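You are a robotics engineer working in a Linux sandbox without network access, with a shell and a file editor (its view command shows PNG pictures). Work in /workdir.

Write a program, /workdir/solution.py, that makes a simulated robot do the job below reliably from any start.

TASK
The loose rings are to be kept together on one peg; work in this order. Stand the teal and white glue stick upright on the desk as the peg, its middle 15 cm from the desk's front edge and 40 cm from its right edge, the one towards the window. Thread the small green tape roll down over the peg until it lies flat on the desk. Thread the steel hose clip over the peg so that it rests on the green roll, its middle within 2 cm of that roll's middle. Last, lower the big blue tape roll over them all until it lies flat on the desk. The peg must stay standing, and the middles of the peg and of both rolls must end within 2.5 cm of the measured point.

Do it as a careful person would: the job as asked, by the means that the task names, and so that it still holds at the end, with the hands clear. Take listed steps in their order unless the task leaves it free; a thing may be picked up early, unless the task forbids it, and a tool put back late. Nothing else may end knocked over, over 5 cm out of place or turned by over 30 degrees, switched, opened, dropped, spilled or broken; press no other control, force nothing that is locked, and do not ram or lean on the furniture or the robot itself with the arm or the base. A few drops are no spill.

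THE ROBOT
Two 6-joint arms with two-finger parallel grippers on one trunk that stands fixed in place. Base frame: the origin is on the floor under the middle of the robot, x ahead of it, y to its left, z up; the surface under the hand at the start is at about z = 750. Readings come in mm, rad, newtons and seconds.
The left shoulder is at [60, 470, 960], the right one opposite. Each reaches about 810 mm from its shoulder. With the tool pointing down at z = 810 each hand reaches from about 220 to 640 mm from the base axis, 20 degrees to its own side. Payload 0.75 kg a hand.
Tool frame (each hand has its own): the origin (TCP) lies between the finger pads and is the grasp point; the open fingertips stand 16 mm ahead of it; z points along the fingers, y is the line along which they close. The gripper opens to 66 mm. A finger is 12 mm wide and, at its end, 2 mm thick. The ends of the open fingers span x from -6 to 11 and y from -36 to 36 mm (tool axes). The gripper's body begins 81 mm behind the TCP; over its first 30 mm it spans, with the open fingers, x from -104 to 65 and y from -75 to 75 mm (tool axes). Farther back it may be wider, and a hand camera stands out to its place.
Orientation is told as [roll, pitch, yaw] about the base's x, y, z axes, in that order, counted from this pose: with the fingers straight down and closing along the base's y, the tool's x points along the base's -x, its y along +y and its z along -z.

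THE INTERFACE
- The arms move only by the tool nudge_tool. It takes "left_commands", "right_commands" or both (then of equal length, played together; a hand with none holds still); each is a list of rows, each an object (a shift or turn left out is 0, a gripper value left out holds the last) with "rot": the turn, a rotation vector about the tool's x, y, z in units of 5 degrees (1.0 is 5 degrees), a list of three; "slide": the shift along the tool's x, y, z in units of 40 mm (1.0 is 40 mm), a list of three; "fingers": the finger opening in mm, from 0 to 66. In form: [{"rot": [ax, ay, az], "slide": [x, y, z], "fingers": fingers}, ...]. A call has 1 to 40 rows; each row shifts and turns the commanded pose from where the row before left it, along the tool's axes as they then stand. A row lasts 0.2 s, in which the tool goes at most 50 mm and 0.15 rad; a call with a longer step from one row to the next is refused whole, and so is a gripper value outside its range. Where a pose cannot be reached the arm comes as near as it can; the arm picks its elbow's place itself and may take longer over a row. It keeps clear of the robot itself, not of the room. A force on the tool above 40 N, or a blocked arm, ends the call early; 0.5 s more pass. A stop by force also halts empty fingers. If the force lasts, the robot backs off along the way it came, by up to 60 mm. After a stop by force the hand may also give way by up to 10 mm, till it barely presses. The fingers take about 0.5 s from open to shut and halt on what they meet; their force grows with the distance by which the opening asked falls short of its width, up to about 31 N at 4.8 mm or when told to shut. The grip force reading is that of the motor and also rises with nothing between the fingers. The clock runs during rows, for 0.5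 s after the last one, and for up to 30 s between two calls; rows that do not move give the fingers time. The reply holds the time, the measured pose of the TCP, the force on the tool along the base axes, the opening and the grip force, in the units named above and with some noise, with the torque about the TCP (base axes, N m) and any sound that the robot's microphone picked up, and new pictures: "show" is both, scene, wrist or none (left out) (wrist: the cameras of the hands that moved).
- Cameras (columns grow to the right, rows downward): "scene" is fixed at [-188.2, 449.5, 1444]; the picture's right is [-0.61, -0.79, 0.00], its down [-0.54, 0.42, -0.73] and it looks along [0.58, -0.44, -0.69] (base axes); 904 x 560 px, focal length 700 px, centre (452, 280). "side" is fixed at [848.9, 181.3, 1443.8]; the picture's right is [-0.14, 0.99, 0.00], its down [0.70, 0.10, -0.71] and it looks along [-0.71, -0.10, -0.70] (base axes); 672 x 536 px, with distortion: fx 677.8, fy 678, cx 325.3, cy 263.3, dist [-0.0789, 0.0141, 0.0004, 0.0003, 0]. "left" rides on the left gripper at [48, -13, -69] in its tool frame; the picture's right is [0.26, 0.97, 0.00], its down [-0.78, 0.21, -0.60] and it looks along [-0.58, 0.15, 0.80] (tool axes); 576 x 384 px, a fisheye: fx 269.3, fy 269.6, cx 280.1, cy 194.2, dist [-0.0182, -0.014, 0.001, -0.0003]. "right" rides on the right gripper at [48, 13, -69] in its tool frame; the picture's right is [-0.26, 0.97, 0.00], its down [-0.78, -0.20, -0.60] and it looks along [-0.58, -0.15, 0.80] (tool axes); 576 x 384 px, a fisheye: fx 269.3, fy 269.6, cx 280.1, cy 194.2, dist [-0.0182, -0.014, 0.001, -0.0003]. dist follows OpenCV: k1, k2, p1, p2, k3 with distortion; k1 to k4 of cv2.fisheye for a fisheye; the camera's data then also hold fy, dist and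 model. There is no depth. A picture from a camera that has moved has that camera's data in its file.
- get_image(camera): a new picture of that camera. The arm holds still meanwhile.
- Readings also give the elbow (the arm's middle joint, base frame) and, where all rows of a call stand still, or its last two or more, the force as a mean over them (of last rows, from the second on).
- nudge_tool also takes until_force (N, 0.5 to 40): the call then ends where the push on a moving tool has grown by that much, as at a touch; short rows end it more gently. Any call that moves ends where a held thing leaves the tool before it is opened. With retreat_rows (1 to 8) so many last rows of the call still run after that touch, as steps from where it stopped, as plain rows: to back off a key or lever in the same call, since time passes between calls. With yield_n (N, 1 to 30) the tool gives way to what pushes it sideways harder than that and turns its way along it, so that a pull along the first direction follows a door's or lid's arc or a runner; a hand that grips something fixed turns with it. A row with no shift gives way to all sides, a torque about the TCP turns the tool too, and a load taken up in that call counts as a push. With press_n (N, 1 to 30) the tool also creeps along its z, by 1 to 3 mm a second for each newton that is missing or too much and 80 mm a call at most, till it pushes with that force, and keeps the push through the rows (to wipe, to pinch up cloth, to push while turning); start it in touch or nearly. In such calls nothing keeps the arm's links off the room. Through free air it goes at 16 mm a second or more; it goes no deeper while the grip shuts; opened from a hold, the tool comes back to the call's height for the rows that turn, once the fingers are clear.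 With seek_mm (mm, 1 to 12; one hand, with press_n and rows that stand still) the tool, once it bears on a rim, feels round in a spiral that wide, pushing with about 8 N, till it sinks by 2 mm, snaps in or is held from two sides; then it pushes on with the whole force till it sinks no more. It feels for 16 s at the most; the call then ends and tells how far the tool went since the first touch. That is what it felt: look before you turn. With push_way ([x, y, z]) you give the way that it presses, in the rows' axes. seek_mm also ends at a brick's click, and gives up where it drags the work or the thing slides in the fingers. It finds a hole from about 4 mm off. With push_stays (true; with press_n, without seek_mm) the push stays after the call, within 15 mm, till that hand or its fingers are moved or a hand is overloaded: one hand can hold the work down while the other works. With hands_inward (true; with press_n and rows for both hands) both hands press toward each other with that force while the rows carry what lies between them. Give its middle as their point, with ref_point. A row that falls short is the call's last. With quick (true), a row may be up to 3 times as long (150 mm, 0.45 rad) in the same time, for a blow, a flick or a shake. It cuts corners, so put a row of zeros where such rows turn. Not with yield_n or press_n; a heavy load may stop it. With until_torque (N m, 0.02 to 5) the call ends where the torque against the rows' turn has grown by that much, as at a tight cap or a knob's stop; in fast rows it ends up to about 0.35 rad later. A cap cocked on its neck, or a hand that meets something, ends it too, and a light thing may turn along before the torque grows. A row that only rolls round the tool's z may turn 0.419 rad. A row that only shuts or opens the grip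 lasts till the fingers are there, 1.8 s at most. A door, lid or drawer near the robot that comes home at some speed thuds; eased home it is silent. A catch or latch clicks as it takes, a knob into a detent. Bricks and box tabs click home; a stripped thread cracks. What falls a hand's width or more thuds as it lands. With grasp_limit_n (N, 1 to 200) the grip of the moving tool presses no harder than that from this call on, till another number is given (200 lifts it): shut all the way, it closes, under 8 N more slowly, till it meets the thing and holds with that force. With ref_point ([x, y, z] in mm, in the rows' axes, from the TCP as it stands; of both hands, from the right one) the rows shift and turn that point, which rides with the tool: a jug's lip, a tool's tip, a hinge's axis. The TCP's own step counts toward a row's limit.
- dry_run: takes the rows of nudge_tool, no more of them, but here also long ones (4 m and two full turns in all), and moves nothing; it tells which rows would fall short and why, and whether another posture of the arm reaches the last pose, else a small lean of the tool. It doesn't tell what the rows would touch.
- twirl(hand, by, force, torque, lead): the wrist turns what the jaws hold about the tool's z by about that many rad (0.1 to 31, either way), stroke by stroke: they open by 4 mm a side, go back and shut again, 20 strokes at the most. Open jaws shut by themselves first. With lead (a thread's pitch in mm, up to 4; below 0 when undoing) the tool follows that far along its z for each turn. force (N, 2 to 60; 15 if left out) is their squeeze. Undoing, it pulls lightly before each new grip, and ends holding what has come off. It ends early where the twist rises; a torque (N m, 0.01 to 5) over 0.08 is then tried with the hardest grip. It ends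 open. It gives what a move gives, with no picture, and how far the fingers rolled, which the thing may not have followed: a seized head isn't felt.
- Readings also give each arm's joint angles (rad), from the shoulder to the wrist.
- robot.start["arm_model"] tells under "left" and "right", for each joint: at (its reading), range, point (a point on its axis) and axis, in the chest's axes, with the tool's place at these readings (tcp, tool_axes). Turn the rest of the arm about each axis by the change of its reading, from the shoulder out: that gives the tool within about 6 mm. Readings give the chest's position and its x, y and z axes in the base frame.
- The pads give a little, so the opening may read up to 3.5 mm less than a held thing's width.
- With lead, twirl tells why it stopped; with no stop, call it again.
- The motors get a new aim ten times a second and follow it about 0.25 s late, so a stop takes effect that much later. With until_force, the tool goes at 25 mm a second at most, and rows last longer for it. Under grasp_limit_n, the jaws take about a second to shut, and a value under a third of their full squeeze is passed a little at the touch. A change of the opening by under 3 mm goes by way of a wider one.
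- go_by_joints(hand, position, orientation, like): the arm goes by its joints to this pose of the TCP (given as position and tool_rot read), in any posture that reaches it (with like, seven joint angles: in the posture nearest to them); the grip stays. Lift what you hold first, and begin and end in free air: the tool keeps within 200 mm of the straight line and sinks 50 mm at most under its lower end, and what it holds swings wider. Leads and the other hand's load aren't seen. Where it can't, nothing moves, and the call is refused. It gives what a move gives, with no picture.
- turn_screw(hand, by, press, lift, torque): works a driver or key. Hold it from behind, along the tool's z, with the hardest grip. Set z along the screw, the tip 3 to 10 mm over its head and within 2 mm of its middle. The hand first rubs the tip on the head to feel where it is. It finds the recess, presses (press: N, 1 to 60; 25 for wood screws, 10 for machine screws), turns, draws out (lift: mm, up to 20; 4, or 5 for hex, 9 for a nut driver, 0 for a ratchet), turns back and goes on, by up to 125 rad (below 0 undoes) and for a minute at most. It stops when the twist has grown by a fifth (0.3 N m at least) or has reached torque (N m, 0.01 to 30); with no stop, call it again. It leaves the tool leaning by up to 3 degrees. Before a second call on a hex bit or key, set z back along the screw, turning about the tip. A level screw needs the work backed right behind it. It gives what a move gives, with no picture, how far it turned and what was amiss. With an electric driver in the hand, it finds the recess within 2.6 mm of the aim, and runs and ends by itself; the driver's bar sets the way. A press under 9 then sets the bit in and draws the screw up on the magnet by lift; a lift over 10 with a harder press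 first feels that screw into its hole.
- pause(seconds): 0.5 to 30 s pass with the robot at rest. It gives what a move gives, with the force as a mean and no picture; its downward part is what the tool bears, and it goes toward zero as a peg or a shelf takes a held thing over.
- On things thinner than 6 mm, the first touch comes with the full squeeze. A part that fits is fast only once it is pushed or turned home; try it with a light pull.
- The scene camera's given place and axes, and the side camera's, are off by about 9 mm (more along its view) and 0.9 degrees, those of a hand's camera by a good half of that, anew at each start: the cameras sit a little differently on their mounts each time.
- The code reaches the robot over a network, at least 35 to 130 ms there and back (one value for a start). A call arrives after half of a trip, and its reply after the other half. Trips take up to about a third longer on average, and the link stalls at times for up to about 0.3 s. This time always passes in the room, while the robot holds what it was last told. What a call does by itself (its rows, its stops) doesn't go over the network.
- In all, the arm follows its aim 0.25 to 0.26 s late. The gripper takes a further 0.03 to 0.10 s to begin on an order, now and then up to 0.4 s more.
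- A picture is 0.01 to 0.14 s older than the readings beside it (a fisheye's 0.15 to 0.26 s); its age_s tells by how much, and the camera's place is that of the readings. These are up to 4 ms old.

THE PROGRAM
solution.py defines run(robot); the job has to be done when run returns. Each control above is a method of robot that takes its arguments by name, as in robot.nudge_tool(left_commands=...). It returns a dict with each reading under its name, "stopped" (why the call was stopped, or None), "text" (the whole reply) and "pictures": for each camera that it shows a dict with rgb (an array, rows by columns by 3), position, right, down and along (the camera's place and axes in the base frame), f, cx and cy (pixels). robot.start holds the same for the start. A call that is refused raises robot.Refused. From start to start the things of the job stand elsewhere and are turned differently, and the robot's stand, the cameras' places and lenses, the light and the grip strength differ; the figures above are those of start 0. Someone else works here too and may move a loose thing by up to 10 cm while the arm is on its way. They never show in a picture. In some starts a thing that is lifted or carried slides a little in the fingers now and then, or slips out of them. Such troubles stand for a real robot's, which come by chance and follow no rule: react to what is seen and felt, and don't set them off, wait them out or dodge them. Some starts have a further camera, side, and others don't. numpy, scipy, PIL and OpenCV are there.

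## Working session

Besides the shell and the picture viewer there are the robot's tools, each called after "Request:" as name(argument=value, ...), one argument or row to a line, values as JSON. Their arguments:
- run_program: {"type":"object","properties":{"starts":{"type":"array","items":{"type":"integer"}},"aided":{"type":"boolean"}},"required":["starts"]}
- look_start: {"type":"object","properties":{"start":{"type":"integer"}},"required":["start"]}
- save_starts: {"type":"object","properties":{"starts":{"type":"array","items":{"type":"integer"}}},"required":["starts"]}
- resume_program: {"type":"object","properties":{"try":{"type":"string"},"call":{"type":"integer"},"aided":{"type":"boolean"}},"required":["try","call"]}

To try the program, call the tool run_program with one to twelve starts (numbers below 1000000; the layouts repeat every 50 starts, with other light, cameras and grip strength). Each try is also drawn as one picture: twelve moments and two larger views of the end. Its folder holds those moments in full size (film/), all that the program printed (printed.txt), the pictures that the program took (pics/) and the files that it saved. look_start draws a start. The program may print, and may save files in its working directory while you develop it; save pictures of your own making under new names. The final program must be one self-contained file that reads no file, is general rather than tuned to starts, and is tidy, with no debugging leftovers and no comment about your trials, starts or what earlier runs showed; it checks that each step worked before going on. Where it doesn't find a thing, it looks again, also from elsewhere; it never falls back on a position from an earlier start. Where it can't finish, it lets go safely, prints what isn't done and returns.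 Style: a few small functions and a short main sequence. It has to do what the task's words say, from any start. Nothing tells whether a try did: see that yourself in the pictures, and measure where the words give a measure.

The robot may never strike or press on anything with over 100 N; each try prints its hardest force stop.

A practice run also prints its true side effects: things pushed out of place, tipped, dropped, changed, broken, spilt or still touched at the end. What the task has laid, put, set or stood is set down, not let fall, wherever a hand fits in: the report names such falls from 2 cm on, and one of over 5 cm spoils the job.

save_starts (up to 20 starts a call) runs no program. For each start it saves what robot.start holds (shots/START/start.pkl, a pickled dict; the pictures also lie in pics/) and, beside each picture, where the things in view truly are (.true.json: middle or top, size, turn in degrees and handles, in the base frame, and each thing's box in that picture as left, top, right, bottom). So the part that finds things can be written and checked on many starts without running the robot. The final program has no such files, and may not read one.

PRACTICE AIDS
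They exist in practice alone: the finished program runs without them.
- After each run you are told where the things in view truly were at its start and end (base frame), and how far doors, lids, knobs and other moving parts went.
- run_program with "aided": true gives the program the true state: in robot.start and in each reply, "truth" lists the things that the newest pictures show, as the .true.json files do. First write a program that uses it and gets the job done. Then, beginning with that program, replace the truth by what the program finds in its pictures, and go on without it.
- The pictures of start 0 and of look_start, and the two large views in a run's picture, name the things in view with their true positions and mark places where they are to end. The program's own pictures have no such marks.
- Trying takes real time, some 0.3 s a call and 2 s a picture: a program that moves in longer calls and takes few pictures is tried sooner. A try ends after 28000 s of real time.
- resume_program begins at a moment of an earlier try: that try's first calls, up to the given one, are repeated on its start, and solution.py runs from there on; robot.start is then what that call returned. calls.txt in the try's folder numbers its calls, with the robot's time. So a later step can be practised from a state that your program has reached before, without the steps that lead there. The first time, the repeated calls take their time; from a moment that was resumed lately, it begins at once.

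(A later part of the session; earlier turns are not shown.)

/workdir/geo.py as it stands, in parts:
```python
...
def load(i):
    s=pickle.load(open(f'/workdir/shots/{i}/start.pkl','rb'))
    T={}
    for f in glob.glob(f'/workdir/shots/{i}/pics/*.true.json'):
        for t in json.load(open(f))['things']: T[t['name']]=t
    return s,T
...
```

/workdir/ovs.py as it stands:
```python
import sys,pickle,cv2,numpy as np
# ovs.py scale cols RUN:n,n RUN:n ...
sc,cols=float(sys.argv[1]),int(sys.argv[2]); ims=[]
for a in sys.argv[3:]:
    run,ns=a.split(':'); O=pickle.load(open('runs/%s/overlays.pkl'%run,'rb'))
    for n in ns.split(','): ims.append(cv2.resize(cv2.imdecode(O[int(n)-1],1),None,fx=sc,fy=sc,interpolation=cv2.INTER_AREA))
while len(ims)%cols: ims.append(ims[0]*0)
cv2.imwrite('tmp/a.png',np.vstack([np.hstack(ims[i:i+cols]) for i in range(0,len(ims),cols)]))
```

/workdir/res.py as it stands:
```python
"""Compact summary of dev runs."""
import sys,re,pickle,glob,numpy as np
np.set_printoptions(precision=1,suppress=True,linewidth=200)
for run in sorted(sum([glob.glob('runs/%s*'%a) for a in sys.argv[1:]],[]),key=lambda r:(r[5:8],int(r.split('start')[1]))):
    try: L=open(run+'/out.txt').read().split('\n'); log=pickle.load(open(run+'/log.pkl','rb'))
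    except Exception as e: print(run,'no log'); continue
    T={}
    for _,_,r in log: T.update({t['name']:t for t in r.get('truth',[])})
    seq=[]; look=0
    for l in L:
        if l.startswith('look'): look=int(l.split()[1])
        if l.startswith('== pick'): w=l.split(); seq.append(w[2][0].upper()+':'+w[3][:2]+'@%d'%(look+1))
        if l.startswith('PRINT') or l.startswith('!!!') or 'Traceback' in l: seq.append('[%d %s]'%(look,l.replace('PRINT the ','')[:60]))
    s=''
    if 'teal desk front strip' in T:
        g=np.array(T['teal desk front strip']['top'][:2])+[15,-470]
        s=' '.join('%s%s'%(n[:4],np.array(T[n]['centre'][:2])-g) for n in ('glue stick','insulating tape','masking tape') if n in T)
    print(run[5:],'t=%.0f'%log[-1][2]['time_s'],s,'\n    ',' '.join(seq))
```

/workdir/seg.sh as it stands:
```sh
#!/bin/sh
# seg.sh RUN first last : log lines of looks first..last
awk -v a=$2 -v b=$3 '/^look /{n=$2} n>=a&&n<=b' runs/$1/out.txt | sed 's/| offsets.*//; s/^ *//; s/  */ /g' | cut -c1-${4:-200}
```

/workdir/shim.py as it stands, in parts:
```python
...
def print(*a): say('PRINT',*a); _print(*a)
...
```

Request:
run_program(
  starts=[15,16,17,18,19,20,21,22,23,24],
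  aided=true,
)

```text
start 15: the program ran to its end; ended at 351 s after 242 calls; force stops 0; side effects: none; picture: runs/016_start15/film.png
truly, at the start (base frame, mm): glue stick middle [485.0, -33.0, 798.0], turned 62.0 degrees; teal desk front strip top [385.0, 400.0, 750.0], turned -90.0 degrees; insulating tape middle [353.0, 89.0, 759.0], turned 98.0 degrees; hose clip middle [347.0, -232.0, 756.0], turned -83.0 degrees; masking tape middle [444.0, 321.0, 762.0], turned 172.0 degrees; mode dial middle [546.0, 181.0, 802.0], turned to 0.0 degrees (shut 0.0, open 60.0); speed dial middle [546.0, 246.0, 802.0], turned to 90.0 degrees (shut 0.0, open 180.0); blue-spot cap middle [561.0, 83.0, 821.0], turned -90.0 degrees; rear belt selector middle [546.0, 312.0, 802.0], turned to 0.0 degrees (shut -45.0, open 45.0); emergency stop button middle [608.0, 179.0, 819.0], slid to 0.0 (shut 0.0, open 6.0); blue-topped cylinder middle [561.0, 83.0, 789.0], turned -90.0 degrees; green-spot cap middle [561.0, 11.0, 821.0], turned -40.0 degrees; reset button middle [609.0, 230.0, 794.0], slid to -0.0 (shut 0.0, open 3.0); jog button middle [609.0, 265.0, 794.0], slid to -0.0 (shut 0.0, open 3.0); front belt selector middle [546.0, 378.0, 802.0], turned to 0.0 degrees (shut -45.0, open 45.0); yellow-spot cap middle [629.0, 83.0, 821.0], turned 10.0 degrees
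truly, at the end (base frame, mm): glue stick middle [405.0, -64.0, 798.0], turned 82.0 degrees; teal desk front strip top [385.0, 400.0, 750.0], turned -90.0 degrees; insulating tape middle [406.0, -67.0, 759.0], turned 45.0 degrees; hose clip middle [403.0, -65.0, 775.0], turned -68.0 degrees; masking tape middle [405.0, -61.0, 762.0], turned 51.0 degrees; front belt selector middle [546.0, 378.0, 802.0], turned to 0.0 degrees (shut -45.0, open 45.0); rear belt selector middle [546.0, 312.0, 802.0], turned to 0.0 degrees (shut -45.0, open 45.0); speed dial middle [546.0, 246.0, 802.0], turned to 90.0 degrees (shut 0.0, open 180.0); power switch middle [609.0, 390.0, 796.0], turned to 11.0 degrees (shut -11.0, open 11.0); mode dial middle [546.0, 181.0, 802.0], turned to 0.0 degrees (shut 0.0, open 60.0); speed table note middle [569.0, 479.0, 751.0]; jog button middle [609.0, 265.0, 794.0], slid to -0.0 (shut 0.0, open 3.0); reset button middle [609.0, 230.0, 794.0], slid to -0.0 (shut 0.0, open 3.0); reject bin middle [595.0, -235.0, 775.0], turned -90.0 degrees; emergency stop button middle [608.0, 179.0, 819.0], slid to 0.0 (shut 0.0, open 6.0); blue-spot cap middle [561.0, 83.0, 821.0], turned -90.0 degrees
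truly, parts that move: mode dial turns from 0 (shut) to 60 (open) degrees: 0 at the start, 0 to 0 on the way, 0 at the end; speed dial turns from 0 (shut) to 180 (open) degrees: 90 at the start, 90 to 90 on the way, 90 at the end; rear belt selector turns from -45 (shut) to 45 (open) degrees: 0 at the start, 0 to 0 on the way, 0 at the end; emergency stop button slides from 0 (shut) to 6 (open) mm: 0 at the start, 0 to 0 on the way, 0 at the end; reset button slides from 0 (shut) to 3 (open) mm: -0 at the start, -0 to -0 on the way, -0 at the end; jog button slides from 0 (shut) to 3 (open) mm: -0 at the start, -0 to -0 on the way, -0 at the end; front belt selector turns from -45 (shut) to 45 (open) degrees: 0 at the start, 0 to 0 on the way, 0 at the end; power switch turns from -11 (shut) to 11 (open) degrees: 11 at the start, 11 to 11 on the way, 11 at the end
Trying again: the blue tape roll lies otherwise than planned.
The peg stands with all three rings on it.

start 16: the program ran to its end; ended at 349 s after 235 calls; force stops 0; side effects: none; picture: runs/016_start16/film.png
truly, at the start (base frame, mm): glue stick middle [520.0, 119.0, 798.0], turned 104.0 degrees; teal desk front strip top [435.0, 350.0, 750.0], turned -90.0 degrees; insulating tape middle [394.0, -39.0, 759.0], turned 101.0 degrees; hose clip middle [427.0, -285.0, 756.0], turned -53.0 degrees; masking tape middle [384.0, 105.0, 762.0], turned -60.0 degrees; reject bin middle [645.0, -285.0, 775.0], turned -90.0 degrees; pass bin middle [645.0, -155.0, 775.0], turned -90.0 degrees; green-spot cap middle [611.0, -39.0, 821.0], turned -40.0 degrees; green-topped cylinder middle [611.0, -39.0, 789.0], turned -40.0 degrees; orange-spot cap middle [679.0, -39.0, 821.0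], turned 60.0 degrees; aa battery middle [743.0, -428.0, 757.0], turned -83.0 degrees; blue-spot cap middle [611.0, 33.0, 821.0], turned -90.0 degrees; orange-topped cylinder middle [679.0, -39.0, 789.0], turned 60.0 degrees; kitchen scale tare button middle [789.0, -235.0, 769.0], slid to -0.0 (shut 0.0, open 2.0); blue-topped cylinder middle [611.0, 33.0, 789.0], turned -90.0 degrees; white weighing dish middle [795.0, -328.0, 757.0], turned -90.0 degrees
truly, at the end (base frame, mm): glue stick middle [454.0, -116.0, 798.0], turned 44.0 degrees; teal desk front strip top [435.0, 350.0, 750.0], turned -90.0 degrees; insulating tape middle [456.0, -117.0, 759.0], turned 103.0 degrees; hose clip middle [452.0, -121.0, 775.0], turned -38.0 degrees; masking tape middle [457.0, -112.0, 762.0], turned -139.0 degrees; front belt selector middle [596.0, 328.0, 802.0], turned to 0.0 degrees (shut -45.0, open 45.0); rear belt selector middle [596.0, 262.0, 802.0], turned to 0.0 degrees (shut -45.0, open 45.0); speed dial middle [596.0, 196.0, 802.0], turned to 90.0 degrees (shut 0.0, open 180.0); speed table note middle [619.0, 429.0, 751.0]; power switch middle [659.0, 340.0, 796.0], turned to 11.0 degrees (shut -11.0, open 11.0); reject bin middle [645.0, -285.0, 775.0], turned -90.0 degrees; mode dial middle [596.0, 131.0, 802.0], turned to 0.0 degrees (shut 0.0, open 60.0); jog button middle [659.0, 215.0, 794.0], slid to -0.0 (shut 0.0, open 3.0)
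truly, parts that move: kitchen scale tare button slides from 0 (shut) to 2 (open) mm: -0 at the start, -0 to -0 on the way, -0 at the end; front belt selector turns from -45 (shut) to 45 (open) degrees: 0 at the start, 0 to 0 on the way, 0 at the end; rear belt selector turns from -45 (shut) to 45 (open) degrees: 0 at the start, 0 to 0 on the way, 0 at the end; speed dial turns from 0 (shut) to 180 (open) degrees: 90 at the start, 90 to 90 on the way, 90 at the end; power switch turns from -11 (shut) to 11 (open) degrees: 11 at the start, 11 to 11 on the way, 11 at the end; mode dial turns from 0 (shut) to 60 (open) degrees: 0 at the start, 0 to 0 on the way, 0 at the end; jog button slides from 0 (shut) to 3 (open) mm: -0 at the start, -0 to -0 on the way, -0 at the end; reset button slides from 0 (shut) to 3 (open) mm: -0 at the start, -0 to -0 on the way, -0 at the end
The peg stands with all three rings on it.

start 17: the program ran to its end; ended at 346 s after 236 calls; force stops 0; side effects: none; picture: runs/016_start17/film.png
truly, at the start (base frame, mm): glue stick middle [442.0, 29.0, 798.0], turned -55.0 degrees; teal desk front strip top [385.0, 400.0, 750.0], turned -90.0 degrees; insulating tape middle [278.0, 19.0, 759.0], turned -163.0 degrees; hose clip middle [348.0, -237.0, 756.0], turned -89.0 degrees; masking tape middle [364.0, 191.0, 762.0], turned 165.0 degrees; green-spot cap middle [561.0, 11.0, 821.0], turned -40.0 degrees; pass bin middle [595.0, -105.0, 775.0], turned -90.0 degrees; green-topped cylinder middle [561.0, 11.0, 789.0], turned -40.0 degrees; reject bin middle [595.0, -235.0, 775.0], turned -90.0 degrees; orange-spot cap middle [629.0, 11.0, 821.0], turned 60.0 degrees; blue-spot cap middle [561.0, 83.0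, 821.0], turned -90.0 degrees; orange-topped cylinder middle [629.0, 11.0, 789.0], turned 60.0 degrees; blue-topped cylinder middle [561.0, 83.0, 789.0], turned -90.0 degrees; mode dial middle [546.0, 181.0, 802.0], turned to 0.0 degrees (shut 0.0, open 60.0); grey test piece tray middle [595.0, 47.0, 759.0], turned -90.0 degrees; speed dial middle [546.0, 246.0, 802.0], turned to 90.0 degrees (shut 0.0, open 180.0)
truly, at the end (base frame, mm): glue stick middle [403.0, -68.0, 798.0], turned -75.0 degrees; teal desk front strip top [385.0, 400.0, 750.0], turned -90.0 degrees; insulating tape middle [404.0, -72.0, 759.0], turned -164.0 degrees; hose clip middle [399.0, -72.0, 775.0], turned -60.0 degrees; masking tape middle [404.0, -68.0, 762.0], turned 95.0 degrees; front belt selector middle [546.0, 378.0, 802.0], turned to 0.0 degrees (shut -45.0, open 45.0); rear belt selector middle [546.0, 312.0, 802.0], turned to 0.0 degrees (shut -45.0, open 45.0); speed dial middle [546.0, 246.0, 802.0], turned to 90.0 degrees (shut 0.0, open 180.0); power switch middle [609.0, 390.0, 796.0], turned to 11.0 degrees (shut -11.0, open 11.0); mode dial middle [546.0, 181.0, 802.0], turned to 0.0 degrees (shut 0.0, open 60.0); speed table note middle [569.0, 479.0, 751.0]; jog button middle [609.0, 265.0, 794.0], slid to -0.0 (shut 0.0, open 3.0); reset button middle [609.0, 230.0, 794.0], slid to -0.0 (shut 0.0, open 3.0); reject bin middle [595.0, -235.0, 775.0], turned -90.0 degrees; emergency stop button middle [608.0, 179.0, 819.0], slid to 0.0 (shut 0.0, open 6.0); blue-spot cap middle [561.0, 83.0, 821.0], turned -90.0 degrees
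truly, parts that move: mode dial turns from 0 (shut) to 60 (open) degrees: 0 at the start, 0 to 0 on the way, 0 at the end; speed dial turns from 0 (shut) to 180 (open) degrees: 90 at the start, 90 to 90 on the way, 90 at the end; front belt selector turns from -45 (shut) to 45 (open) degrees: 0 at the start, 0 to 0 on the way, 0 at the end; rear belt selector turns from -45 (shut) to 45 (open) degrees: 0 at the start, 0 to 0 on the way, 0 at the end; power switch turns from -11 (shut) to 11 (open) degrees: 11 at the start, 11 to 11 on the way, 11 at the end; jog button slides from 0 (shut) to 3 (open) mm: -0 at the start, -0 to -0 on the way, -0 at the end; reset button slides from 0 (shut) to 3 (open) mm: -0 at the start, -0 to -0 on the way, -0 at the end; emergency stop button slides from 0 (shut) to 6 (open) mm: 0 at the start, 0 to 0 on the way, 0 at the end
Trying again: the green tape roll lies otherwise than planned.
The peg stands with all three rings on it.

start 18: the program ran to its end; ended at 359 s after 223 calls; force stops 0; side effects: none; picture: runs/016_start18/film.png
truly, at the start (base frame, mm): glue stick middle [489.0, 20.0, 798.0], turned -151.0 degrees; teal desk front strip top [385.0, 400.0, 750.0], turned -90.0 degrees; insulating tape middle [331.0, 96.0, 759.0], turned 9.0 degrees; hose clip middle [374.0, -261.0, 756.0], turned -133.0 degrees; masking tape middle [347.0, 219.0, 762.0], turned -66.0 degrees; reject bin middle [595.0, -235.0, 775.0], turned -90.0 degrees; pass bin middle [595.0, -105.0, 775.0], turned -90.0 degrees; green-spot cap middle [561.0, 11.0, 821.0], turned -40.0 degrees; mode dial middle [546.0, 181.0, 802.0], turned to 0.0 degrees (shut 0.0, open 60.0); blue-spot cap middle [561.0, 83.0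, 821.0], turned -90.0 degrees; green-topped cylinder middle [561.0, 11.0, 789.0], turned -40.0 degrees; speed dial middle [546.0, 246.0, 802.0], turned to 90.0 degrees (shut 0.0, open 180.0); orange-spot cap middle [629.0, 11.0, 821.0], turned 60.0 degrees; blue-topped cylinder middle [561.0, 83.0, 789.0], turned -90.0 degrees; rear belt selector middle [546.0, 312.0, 802.0], turned to 0.0 degrees (shut -45.0, open 45.0); emergency stop button middle [608.0, 179.0, 819.0], slid to 0.0 (shut 0.0, open 6.0)
truly, at the end (base frame, mm): glue stick middle [404.0, -68.0, 798.0], turned -61.0 degrees; teal desk front strip top [385.0, 400.0, 750.0], turned -90.0 degrees; insulating tape middle [405.0, -69.0, 759.0], turned -72.0 degrees; hose clip middle [401.0, -71.0, 775.0], turned -74.0 degrees; masking tape middle [405.0, -67.0, 762.0], turned -155.0 degrees; front belt selector middle [546.0, 378.0, 802.0], turned to 0.0 degrees (shut -45.0, open 45.0); rear belt selector middle [546.0, 312.0, 802.0], turned to 0.0 degrees (shut -45.0, open 45.0); speed dial middle [546.0, 246.0, 802.0], turned to 90.0 degrees (shut 0.0, open 180.0); power switch middle [609.0, 390.0, 796.0], turned to 11.0 degrees (shut -11.0, open 11.0); mode dial middle [546.0, 181.0, 802.0], turned to 0.0 degrees (shut 0.0, open 60.0); speed table note middle [569.0, 479.0, 751.0]; jog button middle [609.0, 265.0, 794.0], slid to -0.0 (shut 0.0, open 3.0); reset button middle [609.0, 230.0, 794.0], slid to -0.0 (shut 0.0, open 3.0); reject bin middle [595.0, -235.0, 775.0], turned -90.0 degrees; emergency stop button middle [608.0, 179.0, 819.0], slid to 0.0 (shut 0.0, open 6.0); blue-spot cap middle [561.0, 83.0, 821.0], turned -90.0 degrees
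truly, parts that move: mode dial turns from 0 (shut) to 60 (open) degrees: 0 at the start, 0 to 0 on the way, 0 at the end; speed dial turns from 0 (shut) to 180 (open) degrees: 90 at the start, 90 to 90 on the way, 90 at the end; rear belt selector turns from -45 (shut) to 45 (open) degrees: 0 at the start, 0 to 0 on the way, 0 at the end; emergency stop button slides from 0 (shut) to 6 (open) mm: 0 at the start, 0 to 0 on the way, 0 at the end; front belt selector turns from -45 (shut) to 45 (open) degrees: 0 at the start, 0 to 0 on the way, 0 at the end; power switch turns from -11 (shut) to 11 (open) degrees: 11 at the start, 11 to 11 on the way, 11 at the end; jog button slides from 0 (shut) to 3 (open) mm: -0 at the start, -0 to -0 on the way, -0 at the end; reset button slides from 0 (shut) to 3 (open) mm: -0 at the start, -0 to -0 on the way, -0 at the end
Trying again: the hose clip lies otherwise than planned.
The peg stands with all three rings on it.

start 19: the program ran to its end; ended at 431 s after 304 calls; force stops 0; side effects: none; picture: runs/016_start19/film.png
truly, at the start (base frame, mm): glue stick middle [479.0, 112.0, 798.0], turned -106.0 degrees; teal desk front strip top [435.0, 450.0, 750.0], turned -90.0 degrees; insulating tape middle [378.0, -28.0, 759.0], turned 91.0 degrees; hose clip middle [445.0, -185.0, 756.0], turned -70.0 degrees; masking tape middle [461.0, 267.0, 762.0], turned 6.0 degrees; reject bin middle [645.0, -185.0, 775.0], turned -90.0 degrees; pass bin middle [645.0, -55.0, 775.0], turned -90.0 degrees; green-spot cap middle [611.0, 61.0, 821.0], turned -40.0 degrees; blue-spot cap middle [611.0, 133.0, 821.0], turned -90.0 degrees; mode dial middle [596.0, 231.0, 802.0], turned to 0.0 degrees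 (shut 0.0, open 60.0); green-topped cylinder middle [611.0, 61.0, 789.0], turned -40.0 degrees; blue-topped cylinder middle [611.0, 133.0, 789.0], turned -90.0 degrees; speed dial middle [596.0, 296.0, 802.0], turned to 90.0 degrees (shut 0.0, open 180.0); orange-spot cap middle [679.0, 61.0, 821.0], turned 60.0 degrees; emergency stop button middle [658.0, 229.0, 819.0], slid to 0.0 (shut 0.0, open 6.0); rear belt selector middle [596.0, 362.0, 802.0], turned to 0.0 degrees (shut -45.0, open 45.0)
truly, at the end (base frame, mm): glue stick middle [453.0, -18.0, 798.0], turned -130.0 degrees; teal desk front strip top [435.0, 450.0, 750.0], turned -90.0 degrees; insulating tape middle [454.0, -18.0, 759.0], turned 93.0 degrees; hose clip middle [451.0, -21.0, 775.0], turned -60.0 degrees; masking tape middle [454.0, -16.0, 762.0], turned -79.0 degrees; rear belt selector middle [596.0, 362.0, 802.0], turned to 0.0 degrees (shut -45.0, open 45.0); front belt selector middle [596.0, 428.0, 802.0], turned to 0.0 degrees (shut -45.0, open 45.0); speed dial middle [596.0, 296.0, 802.0], turned to 90.0 degrees (shut 0.0, open 180.0); mode dial middle [596.0, 231.0, 802.0], turned to 0.0 degrees (shut 0.0, open 60.0); power switch middle [659.0, 440.0, 796.0], turned to 11.0 degrees (shut -11.0, open 11.0); jog button middle [659.0, 315.0, 794.0], slid to -0.0 (shut 0.0, open 3.0); reset button middle [659.0, 280.0, 794.0], slid to -0.0 (shut 0.0, open 3.0); emergency stop button middle [658.0, 229.0, 819.0], slid to 0.0 (shut 0.0, open 6.0); speed table note middle [619.0, 529.0, 751.0]; blue-spot cap middle [611.0, 133.0, 821.0], turned -90.0 degrees; blue-topped cylinder middle [611.0, 133.0, 789.0], turned -90.0 degrees
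truly, parts that move: mode dial turns from 0 (shut) to 60 (open) degrees: 0 at the start, 0 to 0 on the way, 0 at the end; speed dial turns from 0 (shut) to 180 (open) degrees: 90 at the start, 90 to 90 on the way, 90 at the end; emergency stop button slides from 0 (shut) to 6 (open) mm: 0 at the start, 0 to 0 on the way, 0 at the end; rear belt selector turns from -45 (shut) to 45 (open) degrees: 0 at the start, 0 to 0 on the way, 0 at the end; front belt selector turns from -45 (shut) to 45 (open) degrees: 0 at the start, 0 to 0 on the way, 0 at the end; power switch turns from -11 (shut) to 11 (open) degrees: 11 at the start, 11 to 11 on the way, 11 at the end; jog button slides from 0 (shut) to 3 (open) mm: -0 at the start, -0 to -0 on the way, -0 at the end; reset button slides from 0 (shut) to 3 (open) mm: -0 at the start, -0 to -0 on the way, -0 at the end
Trying again: the blue tape roll slipped out of the fingers.
The peg stands with all three rings on it.

start 20: the program ran to its end; ended at 387 s after 254 calls; force stops 0; side effects: none; picture: runs/016_start20/film.png
truly, at the start (base frame, mm): glue stick middle [452.0, 59.0, 798.0], turned -84.0 degrees; teal desk front strip top [385.0, 400.0, 750.0], turned -90.0 degrees; insulating tape middle [288.0, 88.0, 759.0], turned 148.0 degrees; hose clip middle [343.0, -207.0, 756.0], turned 125.0 degrees; masking tape middle [389.0, 367.0, 762.0], turned -177.0 degrees; green-spot cap middle [561.0, 11.0, 821.0], turned -40.0 degrees; blue-spot cap middle [561.0, 83.0, 821.0], turned -90.0 degrees; green-topped cylinder middle [561.0, 11.0, 789.0], turned -40.0 degrees; mode dial middle [546.0, 181.0, 802.0], turned to 0.0 degrees (shut 0.0, open 60.0); speed dial middle [546.0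, 246.0, 802.0], turned to 90.0 degrees (shut 0.0, open 180.0); pass bin middle [595.0, -105.0, 775.0], turned -90.0 degrees; blue-topped cylinder middle [561.0, 83.0, 789.0], turned -90.0 degrees; orange-spot cap middle [629.0, 11.0, 821.0], turned 60.0 degrees; emergency stop button middle [608.0, 179.0, 819.0], slid to 0.0 (shut 0.0, open 6.0); rear belt selector middle [546.0, 312.0, 802.0], turned to 0.0 degrees (shut -45.0, open 45.0); reject bin middle [595.0, -235.0, 775.0], turned -90.0 degrees
truly, at the end (base frame, mm): glue stick middle [403.0, -67.0, 798.0], turned -30.0 degrees; teal desk front strip top [385.0, 400.0, 750.0], turned -90.0 degrees; insulating tape middle [405.0, -67.0, 759.0], turned 110.0 degrees; hose clip middle [408.0, -64.0, 775.0], turned 130.0 degrees; masking tape middle [404.0, -65.0, 762.0], turned 86.0 degrees; front belt selector middle [546.0, 378.0, 802.0], turned to 0.0 degrees (shut -45.0, open 45.0); rear belt selector middle [546.0, 312.0, 802.0], turned to 0.0 degrees (shut -45.0, open 45.0); speed dial middle [546.0, 246.0, 802.0], turned to 90.0 degrees (shut 0.0, open 180.0); power switch middle [609.0, 390.0, 796.0], turned to 11.0 degrees (shut -11.0, open 11.0); mode dial middle [546.0, 181.0, 802.0], turned to 0.0 degrees (shut 0.0, open 60.0); speed table note middle [569.0, 479.0, 751.0]; jog button middle [609.0, 265.0, 794.0], slid to -0.0 (shut 0.0, open 3.0); reject bin middle [595.0, -235.0, 775.0], turned -90.0 degrees; reset button middle [609.0, 230.0, 794.0], slid to -0.0 (shut 0.0, open 3.0); emergency stop button middle [608.0, 179.0, 819.0], slid to 0.0 (shut 0.0, open 6.0); blue-spot cap middle [561.0, 83.0, 821.0], turned -90.0 degrees
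truly, parts that move: mode dial turns from 0 (shut) to 60 (open) degrees: 0 at the start, 0 to 0 on the way, 0 at the end; speed dial turns from 0 (shut) to 180 (open) degrees: 90 at the start, 90 to 90 on the way, 90 at the end; emergency stop button slides from 0 (shut) to 6 (open) mm: 0 at the start, 0 to 0 on the way, 0 at the end; rear belt selector turns from -45 (shut) to 45 (open) degrees: 0 at the start, 0 to 0 on the way, 0 at the end; front belt selector turns from -45 (shut) to 45 (open) degrees: 0 at the start, 0 to 0 on the way, 0 at the end; power switch turns from -11 (shut) to 11 (open) degrees: 11 at the start, 11 to 11 on the way, 11 at the end; jog button slides from 0 (shut) to 3 (open) mm: -0 at the start, -0 to -0 on the way, -0 at the end; reset button slides from 0 (shut) to 3 (open) mm: -0 at the start, -0 to -0 on the way, -0 at the end
Trying again: the green tape roll slipped out of the fingers.
The peg stands with all three rings on it.

start 21: the program ran to its end; ended at 261 s after 179 calls; force stops 0; side effects: none; picture: runs/016_start21/film.png
truly, at the start (base frame, mm): glue stick middle [465.0, -42.0, 798.0], turned -152.0 degrees; teal desk front strip top [385.0, 350.0, 750.0], turned -90.0 degrees; insulating tape middle [334.0, -51.0, 759.0], turned 0.0 degrees; hose clip middle [326.0, -139.0, 756.0], turned 119.0 degrees; masking tape middle [323.0, 126.0, 762.0], turned -71.0 degrees; blue-spot cap middle [561.0, 33.0, 821.0], turned -90.0 degrees; mode dial middle [546.0, 131.0, 802.0], turned to 0.0 degrees (shut 0.0, open 60.0); green-spot cap middle [561.0, -39.0, 821.0], turned -40.0 degrees; reject bin middle [595.0, -285.0, 775.0], turned -90.0 degrees; blue-topped cylinder middle [561.0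, 33.0, 789.0], turned -90.0 degrees; speed dial middle [546.0, 196.0, 802.0], turned to 90.0 degrees (shut 0.0, open 180.0); green-topped cylinder middle [561.0, -39.0, 789.0], turned -40.0 degrees; emergency stop button middle [608.0, 129.0, 819.0], slid to 0.0 (shut 0.0, open 6.0); yellow-spot cap middle [629.0, 33.0, 821.0], turned 10.0 degrees; pass bin middle [595.0, -155.0, 775.0], turned -90.0 degrees; rear belt selector middle [546.0, 262.0, 802.0], turned to 0.0 degrees (shut -45.0, open 45.0)
truly, at the end (base frame, mm): glue stick middle [404.0, -116.0, 798.0], turned -130.0 degrees; teal desk front strip top [385.0, 350.0, 750.0], turned -90.0 degrees; insulating tape middle [405.0, -115.0, 759.0], turned -50.0 degrees; hose clip middle [408.0, -115.0, 775.0], turned 114.0 degrees; masking tape middle [406.0, -114.0, 762.0], turned -153.0 degrees; front belt selector middle [546.0, 328.0, 802.0], turned to 0.0 degrees (shut -45.0, open 45.0); rear belt selector middle [546.0, 262.0, 802.0], turned to 0.0 degrees (shut -45.0, open 45.0); speed dial middle [546.0, 196.0, 802.0], turned to 90.0 degrees (shut 0.0, open 180.0); speed table note middle [569.0, 429.0, 751.0]; power switch middle [609.0, 340.0, 796.0], turned to 11.0 degrees (shut -11.0, open 11.0); reject bin middle [595.0, -285.0, 775.0], turned -90.0 degrees; mode dial middle [546.0, 131.0, 802.0], turned to 0.0 degrees (shut 0.0, open 60.0); jog button middle [609.0, 215.0, 794.0], slid to -0.0 (shut 0.0, open 3.0); reset button middle [609.0, 180.0, 794.0], slid to -0.0 (shut 0.0, open 3.0); pass bin middle [595.0, -155.0, 775.0], turned -90.0 degrees; front drive wheel middle [641.0, 534.0, 801.0], turned to 0.0 degrees (shut 0.0, open 360.0)
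truly, parts that move: mode dial turns from 0 (shut) to 60 (open) degrees: 0 at the start, 0 to 0 on the way, 0 at the end; speed dial turns from 0 (shut) to 180 (open) degrees: 90 at the start, 90 to 90 on the way, 90 at the end; emergency stop button slides from 0 (shut) to 6 (open) mm: 0 at the start, 0 to 0 on the way, 0 at the end; rear belt selector turns from -45 (shut) to 45 (open) degrees: 0 at the start, 0 to 0 on the way, 0 at the end; front belt selector turns from -45 (shut) to 45 (open) degrees: 0 at the start, 0 to 0 on the way, 0 at the end; power switch turns from -11 (shut) to 11 (open) degrees: 11 at the start, 11 to 11 on the way, 11 at the end; jog button slides from 0 (shut) to 3 (open) mm: -0 at the start, -0 to -0 on the way, -0 at the end; reset button slides from 0 (shut) to 3 (open) mm: -0 at the start, -0 to -0 on the way, -0 at the end
The peg stands with all three rings on it.

start 22: the program ran to its end; ended at 441 s after 284 calls; force stops 0; side effects: none; picture: runs/016_start22/film.png
truly, at the start (base frame, mm): glue stick middle [456.0, 29.0, 798.0], turned -27.0 degrees; teal desk front strip top [385.0, 400.0, 750.0], turned -90.0 degrees; insulating tape middle [360.0, 86.0, 759.0], turned -164.0 degrees; hose clip middle [338.0, -217.0, 756.0], turned -4.0 degrees; masking tape middle [346.0, 317.0, 762.0], turned -52.0 degrees; green-spot cap middle [561.0, 11.0, 821.0], turned -40.0 degrees; pass bin middle [595.0, -105.0, 775.0], turned -90.0 degrees; green-topped cylinder middle [561.0, 11.0, 789.0], turned -40.0 degrees; reject bin middle [595.0, -235.0, 775.0], turned -90.0 degrees; mode dial middle [546.0, 181.0, 802.0], turned to 0.0 degrees (shut 0.0, open 60.0); blue-spot cap middle [561.0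, 83.0, 821.0], turned -90.0 degrees; orange-spot cap middle [629.0, 11.0, 821.0], turned 60.0 degrees; speed dial middle [546.0, 246.0, 802.0], turned to 90.0 degrees (shut 0.0, open 180.0); blue-topped cylinder middle [561.0, 83.0, 789.0], turned -90.0 degrees; orange-topped cylinder middle [629.0, 11.0, 789.0], turned 60.0 degrees; emergency stop button middle [608.0, 179.0, 819.0], slid to 0.0 (shut 0.0, open 6.0)
truly, at the end (base frame, mm): glue stick middle [406.0, -69.0, 798.0], turned -48.0 degrees; teal desk front strip top [385.0, 400.0, 750.0], turned -90.0 degrees; insulating tape middle [407.0, -72.0, 759.0], turned 160.0 degrees; hose clip middle [407.0, -75.0, 775.0], turned -14.0 degrees; masking tape middle [407.0, -69.0, 762.0], turned -74.0 degrees; front belt selector middle [546.0, 378.0, 802.0], turned to 0.0 degrees (shut -45.0, open 45.0); rear belt selector middle [546.0, 312.0, 802.0], turned to 0.0 degrees (shut -45.0, open 45.0); speed dial middle [546.0, 246.0, 802.0], turned to 90.0 degrees (shut 0.0, open 180.0); power switch middle [609.0, 390.0, 796.0], turned to 11.0 degrees (shut -11.0, open 11.0); mode dial middle [546.0, 181.0, 802.0], turned to 0.0 degrees (shut 0.0, open 60.0); speed table note middle [569.0, 479.0, 751.0]; jog button middle [609.0, 265.0, 794.0], slid to -0.0 (shut 0.0, open 3.0); reset button middle [609.0, 230.0, 794.0], slid to -0.0 (shut 0.0, open 3.0); reject bin middle [595.0, -235.0, 775.0], turned -90.0 degrees; emergency stop button middle [608.0, 179.0, 819.0], slid to 0.0 (shut 0.0, open 6.0); blue-spot cap middle [561.0, 83.0, 821.0], turned -90.0 degrees
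truly, parts that move: mode dial turns from 0 (shut) to 60 (open) degrees: 0 at the start, 0 to 0 on the way, 0 at the end; speed dial turns from 0 (shut) to 180 (open) degrees: 90 at the start, 90 to 90 on the way, 90 at the end; emergency stop button slides from 0 (shut) to 6 (open) mm: 0 at the start, 0 to 0 on the way, 0 at the end; front belt selector turns from -45 (shut) to 45 (open) degrees: 0 at the start, 0 to 0 on the way, 0 at the end; rear belt selector turns from -45 (shut) to 45 (open) degrees: 0 at the start, 0 to 0 on the way, 0 at the end; power switch turns from -11 (shut) to 11 (open) degrees: 11 at the start, 11 to 11 on the way, 11 at the end; jog button slides from 0 (shut) to 3 (open) mm: -0 at the start, -0 to -0 on the way, -0 at the end; reset button slides from 0 (shut) to 3 (open) mm: -0 at the start, -0 to -0 on the way, -0 at the end
Trying again: the green tape roll lies otherwise than planned.
Trying again: the blue tape roll is not where it was.
The peg stands with all three rings on it.

start 23: the program ran to its end; ended at 404 s after 274 calls; force stops 0; side effects: none; picture: runs/016_start23/film.png
truly, at the start (base frame, mm): glue stick middle [473.0, 81.0, 798.0], turned -96.0 degrees; teal desk front strip top [435.0, 350.0, 750.0], turned -90.0 degrees; insulating tape middle [356.0, -40.0, 759.0], turned 98.0 degrees; hose clip middle [495.0, -242.0, 756.0], turned -154.0 degrees; masking tape middle [360.0, 189.0, 762.0], turned -124.0 degrees; mode dial middle [596.0, 131.0, 802.0], turned to 0.0 degrees (shut 0.0, open 60.0); speed dial middle [596.0, 196.0, 802.0], turned to 90.0 degrees (shut 0.0, open 180.0); blue-spot cap middle [611.0, 33.0, 821.0], turned -90.0 degrees; green-spot cap middle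 [611.0, -39.0, 821.0], turned -40.0 degrees; rear belt selector middle [596.0, 262.0, 802.0], turned to 0.0 degrees (shut -45.0, open 45.0); blue-topped cylinder middle [611.0, 33.0, 789.0], turned -90.0 degrees; emergency stop button middle [658.0, 129.0, 819.0], slid to 0.0 (shut 0.0, open 6.0); reject bin middle [645.0, -285.0, 775.0], turned -90.0 degrees; pass bin middle [645.0, -155.0, 775.0], turned -90.0 degrees; green-topped cylinder middle [611.0, -39.0, 789.0], turned -40.0 degrees; reset button middle [659.0, 180.0, 794.0], slid to -0.0 (shut 0.0, open 3.0)
truly, at the end (base frame, mm): glue stick middle [454.0, -117.0, 798.0], turned -92.0 degrees; teal desk front strip top [435.0, 350.0, 750.0], turned -90.0 degrees; insulating tape middle [456.0, -117.0, 759.0], turned 88.0 degrees; hose clip middle [448.0, -121.0, 775.0], turned -68.0 degrees; masking tape middle [456.0, -114.0, 762.0], turned 155.0 degrees; front belt selector middle [596.0, 328.0, 802.0], turned to 0.0 degrees (shut -45.0, open 45.0); rear belt selector middle [596.0, 262.0, 802.0], turned to 0.0 degrees (shut -45.0, open 45.0); speed dial middle [596.0, 196.0, 802.0], turned to 90.0 degrees (shut 0.0, open 180.0); speed table note middle [619.0, 429.0, 751.0]; power switch middle [659.0, 340.0, 796.0], turned to 11.0 degrees (shut -11.0, open 11.0); reject bin middle [645.0, -285.0, 775.0], turned -90.0 degrees; mode dial middle [596.0, 131.0, 802.0], turned to 0.0 degrees (shut 0.0, open 60.0); jog button middle [659.0, 215.0, 794.0], slid to -0.0 (shut 0.0, open 3.0)
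truly, parts that move: mode dial turns from 0 (shut) to 60 (open) degrees: 0 at the start, 0 to 0 on the way, 0 at the end; speed dial turns from 0 (shut) to 180 (open) degrees: 90 at the start, 90 to 90 on the way, 90 at the end; rear belt selector turns from -45 (shut) to 45 (open) degrees: 0 at the start, 0 to 0 on the way, 0 at the end; emergency stop button slides from 0 (shut) to 6 (open) mm: 0 at the start, 0 to 0 on the way, 0 at the end; reset button slides from 0 (shut) to 3 (open) mm: -0 at the start, -0 to -0 on the way, -0 at the end; front belt selector turns from -45 (shut) to 45 (open) degrees: 0 at the start, 0 to 0 on the way, 0 at the end; power switch turns from -11 (shut) to 11 (open) degrees: 11 at the start, 11 to 11 on the way, 11 at the end; jog button slides from 0 (shut) to 3 (open) mm: -0 at the start, -0 to -0 on the way, -0 at the end
Trying again: the blue tape roll slipped out of the fingers.
The peg stands with all three rings on it.

start 24: the program ran to its end; ended at 391 s after 260 calls; force stops 0; side effects: none; picture: runs/016_start24/film.png
truly, at the start (base frame, mm): glue stick middle [532.0, 154.0, 798.0], turned -134.0 degrees; teal desk front strip top [435.0, 400.0, 750.0], turned -90.0 degrees; insulating tape middle [361.0, 97.0, 759.0], turned -143.0 degrees; hose clip middle [409.0, -172.0, 756.0], turned -105.0 degrees; masking tape middle [366.0, 333.0, 762.0], turned -54.0 degrees; green-spot cap middle [611.0, 11.0, 821.0], turned -40.0 degrees; green-topped cylinder middle [611.0, 11.0, 789.0], turned -40.0 degrees; pass bin middle [645.0, -105.0, 775.0], turned -90.0 degrees; reject bin middle [645.0, -235.0, 775.0], turned -90.0 degrees; blue-spot cap middle [611.0, 83.0, 821.0],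 turned -90.0 degrees; speed dial middle [596.0, 246.0, 802.0], turned to 90.0 degrees (shut 0.0, open 180.0); mode dial middle [596.0, 181.0, 802.0], turned to 0.0 degrees (shut 0.0, open 60.0); orange-spot cap middle [679.0, 11.0, 821.0], turned 60.0 degrees; rear belt selector middle [596.0, 312.0, 802.0], turned to 0.0 degrees (shut -45.0, open 45.0); blue-topped cylinder middle [611.0, 83.0, 789.0], turned -90.0 degrees; orange-topped cylinder middle [679.0, 11.0, 789.0], turned 60.0 degrees
truly, at the end (base frame, mm): glue stick middle [452.0, -68.0, 798.0], turned 176.0 degrees; teal desk front strip top [435.0, 400.0, 750.0], turned -90.0 degrees; insulating tape middle [453.0, -67.0, 759.0], turned 158.0 degrees; hose clip middle [448.0, -67.0, 775.0], turned -69.0 degrees; masking tape middle [455.0, -66.0, 762.0], turned -83.0 degrees; front belt selector middle [596.0, 378.0, 802.0], turned to 0.0 degrees (shut -45.0, open 45.0); rear belt selector middle [596.0, 312.0, 802.0], turned to 0.0 degrees (shut -45.0, open 45.0); speed dial middle [596.0, 246.0, 802.0], turned to 90.0 degrees (shut 0.0, open 180.0); mode dial middle [596.0, 181.0, 802.0], turned to 0.0 degrees (shut 0.0, open 60.0); power switch middle [659.0, 390.0, 796.0], turned to 11.0 degrees (shut -11.0, open 11.0); speed table note middle [619.0, 479.0, 751.0]; jog button middle [659.0, 265.0, 794.0], slid to -0.0 (shut 0.0, open 3.0); reject bin middle [645.0, -235.0, 775.0], turned -90.0 degrees; reset button middle [659.0, 230.0, 794.0], slid to -0.0 (shut 0.0, open 3.0); emergency stop button middle [658.0, 179.0, 819.0], slid to 0.0 (shut 0.0, open 6.0)
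truly, parts that move: speed dial turns from 0 (shut) to 180 (open) degrees: 90 at the start, 90 to 90 on the way, 90 at the end; mode dial turns from 0 (shut) to 60 (open) degrees: 0 at the start, 0 to 0 on the way, 0 at the end; rear belt selector turns from -45 (shut) to 45 (open) degrees: 0 at the start, 0 to 0 on the way, 0 at the end; front belt selector turns from -45 (shut) to 45 (open) degrees: 0 at the start, 0 to 0 on the way, 0 at the end; power switch turns from -11 (shut) to 11 (open) degrees: 11 at the start, 11 to 11 on the way, 11 at the end; jog button slides from 0 (shut) to 3 (open) mm: -0 at the start, -0 to -0 on the way, -0 at the end; reset button slides from 0 (shut) to 3 (open) mm: -0 at the start, -0 to -0 on the way, -0 at the end; emergency stop button slides from 0 (shut) to 6 (open) mm: 0 at the start, 0 to 0 on the way, 0 at the end
The peg stands with all three rings on it.
```

```bash
cd /workdir && for p in 1_vision 2_arm 3_world 4_job; do cp p$p.py old/p${p}_016.py; done; cp final.py old/final_016.py; python3 res.py 016
cat > slips.py <<'EOF'
"""What the truth shows round each loss of a held thing."""
import sys,pickle,glob,numpy as np
np.set_printoptions(precision=1,suppress=True,linewidth=200)
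N={'insulating tape','masking tape','hose clip','glue stick'}
for run in sorted(sum([glob.glob('runs/%s*'%a) for a in sys.argv[1:]],[])):
    try: log=pickle.load(open(run+'/log.pkl','rb'))
    except Exception: continue
    shut={'left':None,'right':None}; T={}
    for i,(name,k,r) in enumerate(log):
        old=dict(T); T.update({t['name']:t for t in r.get('truth',[])})
        for s in shut:
            rows=k.get(s+'_commands')
            if rows and 'fingers' in rows[0]: shut[s]=(i,r['time_s'],r[s+'_position']) if rows[0]['fingers']==0 else None
            elif shut[s] and r[s+'_grip_width']<8:
                print(run,s,'call',i,'dt %.1f'%(r['time_s']-shut[s][1]),'rows',len(rows),'from',shut[s][2],'prev',log[i-1][2][s+'_position'],'at',r[s+'_position'],'| stopped',r['stopped'],[l for l in r['text'].split('\n') if l.split(':')[0] not in r])
                for n in N:
                    if n in T and n in old and np.abs(np.subtract(T[n]['centre'],old[n]['centre'])).max()>3: print('    ',n,old[n]['centre'],'->',T[n]['centre'])
                shut[s]=None
EOF
python3 slips.py 014 016
```

```text
016_start15 t=351 glue[5. 6.] insu[6. 3.] mask[5. 9.] 
     R:gl@6 R:gr@21 R:ho@38 L:bl@55 R:bl@72 [75 PRINT Trying again: the blue tape roll lies otherwise than p] R:bl@76 [92 PRINT The peg stands with all three rings on it.]
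016_start16 t=349 glue[4. 4.] insu[6. 3.] mask[7. 8.] 
     L:gl@7 R:gl@29 R:gr@44 R:ho@61 R:bl@77 [93 PRINT The peg stands with all three rings on it.]
016_start17 t=346 glue[3. 2.] insu[ 4. -2.] mask[4. 2.] 
     R:gl@6 R:gr@21 [24 PRINT Trying again: the green tape roll lies otherwise than ] R:gr@25 R:ho@42 L:bl@58 R:bl@75 [91 PRINT The peg stands with all three rings on it.]
016_start18 t=359 glue[4. 2.] insu[5. 1.] mask[5. 3.] 
     R:gl@6 R:gr@21 R:ho@38 [38 PRINT Trying again: the hose clip lies otherwise than planne] R:ho@39 L:bl@55 R:bl@72 [88 PRINT The peg stands with all three rings on it.]
016_start19 t=431 glue[3. 2.] insu[4. 2.] mask[4. 4.] 
     L:gl@8 R:gl@23 R:gr@38 R:ho@55 L:bl@71 R:bl@88 [94 !!! stopped stopped in row 9 (right hand): the held thing le] [94 PRINT Trying again: the blue tape roll slipped out of the fi] R:bl@98 [114 PRINT The peg stands with all three rings on it.]
016_start20 t=387 glue[3. 3.] insu[5. 3.] mask[4. 5.] 
     R:gl@7 R:gr@22 [28 !!! stopped stopped in row 12 (right hand): the held thing l] [28 PRINT Trying again: the green tape roll slipped out of the f] R:gr@31 R:ho@48 L:bl@64 R:bl@81 [97 PRINT The peg stands with all three rings on it.]
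016_start21 t=261 glue[4. 4.] insu[5. 5.] mask[6. 6.] 
     R:gl@7 R:gr@22 R:ho@39 R:bl@55 [71 PRINT The peg stands with all three rings on it.]
016_start22 t=441 glue[6. 1.] insu[ 7. -2.] mask[7. 1.] 
     R:gl@6 R:gr@21 [24 PRINT Trying again: the green tape roll lies otherwise than ] L:gr@25 R:gr@42 R:ho@59 L:bl@75 [80 PRINT Trying again: the blue tape roll is not where it was.] L:bl@82 R:bl@99 [115 PRINT The peg stands with all three rings on it.]
016_start23 t=404 glue[4. 3.] insu[6. 3.] mask[6. 6.] 
     L:gl@6 R:gl@21 R:gr@36 R:ho@53 L:bl@69 [75 !!! stopped stopped in row 13 (left hand): the held thing le] [75 PRINT Trying again: the blue tape roll slipped out of the fi] L:bl@77 R:bl@94 [110 PRINT The peg stands with all three rings on it.]
016_start24 t=391 glue[2. 2.] insu[3. 3.] mask[5. 4.] 
     L:gl@6 R:gl@21 R:gr@36 R:ho@53 L:bl@69 R:bl@86 [102 PRINT The peg stands with all three rings on it.]
runs/014_start11 right call 210 dt 4.0 rows 14 from [284.1, 82.3, 783.3] prev [284.0, 82.4, 783.3] at [283.6, 84.9, 875.2] | stopped stopped in row 12 (right hand): the held thing left the tool; the commanded pose is now the measured one []
     masking tape [326.0, 50.0, 762.0] -> [316.0, 52.0, 762.0]
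runs/014_start13 right call 201 dt 8.7 rows 16 from [344.5, 121.8, 781.9] prev [342.8, 119.5, 899.7] at [376.8, -4.0, 914.1] | stopped stopped in row 9 (right hand): the held thing left the tool; the commanded pose is now the measured one []
     masking tape [309.0, 161.0, 880.0] -> [405.0, 51.0, 762.0]
runs/016_start19 right call 251 dt 3.1 rows 13 from [342.2, 80.8, 782.5] prev [342.2, 80.8, 782.5] at [342.5, 81.1, 842.6] | stopped stopped in row 9 (right hand): the held thing left the tool; the commanded pose is now the measured one []
runs/016_start20 right call 70 dt 3.9 rows 14 from [291.3, 81.4, 769.3] prev [291.3, 81.5, 769.3] at [290.1, 81.2, 857.3] | stopped stopped in row 12 (right hand): the held thing left the tool; the commanded pose is now the measured one []
     insulating tape [289.0, 88.0, 760.0] -> [280.0, 89.0, 759.0]
runs/016_start23 left call 180 dt 3.9 rows 14 from [404.8, 188.4, 781.0] prev [404.8, 188.4, 781.0] at [407.8, 186.8, 879.9] | stopped stopped in row 13 (left hand): the held thing left the tool; the commanded pose is now the measured one []
     masking tape [358.0, 191.0, 763.0] -> [379.0, 182.0, 762.0]
```

```bash
cd /workdir && ./seg.sh 016_start22 78 82 150 | grep -v "^glide"; echo; ./seg.sh 016_start16 20 29 150 | grep -v "^glide\|^best .* 0\.[012]"; python3 ovs.py .45 3 016_start22:79,80,81 016_start16:21,22,23
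```

```text
look 78 left [389.6 316.3 821.5] ['blue ']
fit desk vis 0.26 match 0.70 shift [ 0.3 -0.3 0.8] [-0. 0.2 0.1]
fit blue t vis 0.51 match 0.81 shift [ 0.1 -0.5 -0.6] [-0.1 0.1 0. ]
seen blue err[-2.7 1. -0.2] 
look 79 left [389.6 317.4 802. ] ['blue ']
fit desk vis 0.23 match 0.62 shift [ 0.7 -0.2 1.2] [-0.1 0.2 0.1]
fit blue t vis 0.59 match 0.72 shift [ 0.2 -0.4 -0.5] [-0.1 0.3 0. ]
seen blue err[-2.5 1. -0.2] 
look 80 left [390.2 318.1 780.7] ['blue ']
fit desk vis 0.19 match 1.00 shift [ 1.1 -0.2 1.6] [-0.1 0.2 0.1]
fit blue t vis 0.58 match 0.58 shift [ 0.4 -0.5 -1.2] [-0.2 0.6 0.1]
best blue t 0.44 [344.1 318.7 750. ] 21628 0.1s
fit blue t vis 0.58 match 0.55 shift [-0.1 -1.6 -1.4] [0.2 0.5 0. ]
seen desk err[0.8 1.9 0. ] 
PRINT Trying again: the blue tape roll is not where it was.
fingers 66 -> 66.0
look 81 left [358.3 270.8 901.3] ['blue ']
fit desk vis 0.19 match 1.00 shift [ 4.1 -0.3 0.1] [-0. -0. 0.1]
best blue t 0.48 [344.5 317.3 750. ] 29329 0.1s
fit blue t vis 0.85 match 0.64 shift [ 0.3 -0.5 0.5] [ 0. -0.1 -0. ]
seen desk err[0.8 1.9 0. ]; blue err[-1.6 -0.1 0. ] 
== pick left blue tape roll [391.2 316.6 781.8] yaw -90 lean 20 call 201
fingers 40 -> 40.2
look 82 left [390.2 357.5 898.4] ['blue ']
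fit desk vis 0.31 match 0.94 shift [-3.1 0.8 -1.6] [ 0.1 0.2 -0.1]
fit blue t vis 0.84 match 0.95 shift [-1. 1.3 -0.8] [-0. 0.2 -0. ]
seen desk err[0.8 1.8 0. ]; blue err[-2.3 0.1 -0. ] 

look 20 left [461. 3.7 826.3] []
fit desk vis 0.15 match 0.58 shift [-0.2 -0. 0.1] [ 0. -0. 0.]
fit glue s vis 1.00 match 0.83 shift [ 0.1 -0.7 1. ] [-0.3 0.3 -0. ]
fit green vis 0.81 match 0.04 shift [-0. 0.1 -0.2] [ 0. 0. -0.]
seen glue err[ 5.7 0.3 -0. ] 
look 21 left [441.4 24.7 900.5] ['glue ']
fit desk vis 0.34 match 1.00 shift [-0.8 -0.1 0.2] [-0. -0. -0.]
fit glue s vis 1.00 match 0.83 shift [-0.4 -0.3 -0.2] [-0.2 0.3 0. ]
seen desk err[ 8.4 3.3 -0.1]; glue err[ 5.8 0.2 -0. ] 
fingers 66 -> 65.9
look 22 left [378.5 261.4 908. ] ['green']
fit desk vis 0.23 match 1.00 shift [-3. 0.1 -1. ] [ 0. 0.1 -0.1]
fit blue t vis 0.60 match 0.98 shift [ 1.3 -1.2 0.3] [-0. -0.1 -0. ]
seen desk err[ 8.9 3. -0.1]; blue err[ 5.7 1.3 -0. ] 
look 23 left [415.8 64.4 891.8] ['green']
fit desk vis 0.23 match 1.00 shift [-0.7 -0. -0. ] [0. 0. 0.]
fit glue s vis 1.00 match 0.87 shift [-0.4 0.3 0.1] [-0.1 0.3 0. ]
fit blue t vis 0.84 match 0.52 shift [-0.2 -0.6 -1.8] [-0. -0. 0.]
seen desk err[ 9. 3.1 -0.1]; glue err[ 5.6 0.2 -0. ] 
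look 24 left [498.5 301.9 909.9] ['green']
fit desk vis 0.12 match 1.00 shift [ 0.7 -0.1 -0. ] [-0. -0. 0.]
seen 
look 25 left [419.1 144.7 898. ] ['green']
fit desk vis 0.13 match 1.00 shift [ 4.2 -0.1 0. ] [ 0. -0. 0.4]
fit glue s vis 0.72 match 0.91 shift [ 0.2 -0.4 0.1] [-0.2 0.4 0. ]
fit blue t vis 0.85 match 0.52 shift [-0.5 -1. -1.6] [ 0.1 -0. 0.2]
seen glue err[ 5.6 0.2 -0. ] 
look 26 left [377.7 23.7 895.9] ['green']
fit desk vis 0.13 match 1.00 shift [-3.2 0.4 0.1] [ 0. 0. -0.3]
fit glue s vis 0.78 match 0.93 shift [ 0.2 -0.1 0.1] [ 0.3 0.1 -0.1]
fit blue t vis 1.00 match 1.00 shift [-0.6 -1.6 -1.4] [-0.1 0.1 0.4]
seen glue err[5.8 0.4 0. ]; blue err[ 5.8 0.6 -0.1] 
look 27 left [458.9 380.1 906.6] ['green']
seen 
look 28 right [339. -99.6 892. ] ['green']
fit desk vis 0.62 match 1.00 shift [-1.5 -1.1 0.6] [-0.1 -0.1 -0.1]
fit blue t vis 0.43 match 1.00 shift [-0.2 0.2 -0.3] [-0. -0.1 0. ]
best green 0.75 [ 386.4 -122.2 750. ] 19388 0.7s
fit green vis 1.00 match 0.97 shift [-0.1 0.6 1.1] [-0.1 -0.1 0. ]
seen desk err[ 9.4 3. -0.1]; blue err[ 5.9 0.7 -0.1]; green err[6.6 1.3 0. ] 
== pick right glue stick [462.7 1.1 832.8] yaw 50 lean 25 call 71
look 29 right [444.8 -23.5 903.3] ['glue ']
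fit desk vis 0.21 match 1.00 shift [ 0.9 -0.2 -0. ] [-0. -0. 0.]
fit glue s vis 1.00 match 0.91 shift [-0.1 0.7 -0.2] [ 0.1 -0. -0. ]
fit blue t vis 0.87 match 0.98 shift [-0.3 -0.1 -1.5] [-0.1 0.1 0.1]
seen desk err[ 9. 3. -0.1]; glue err[6. 0.8 0. ]; blue err[ 5.9 0.5 -0.2] 
```

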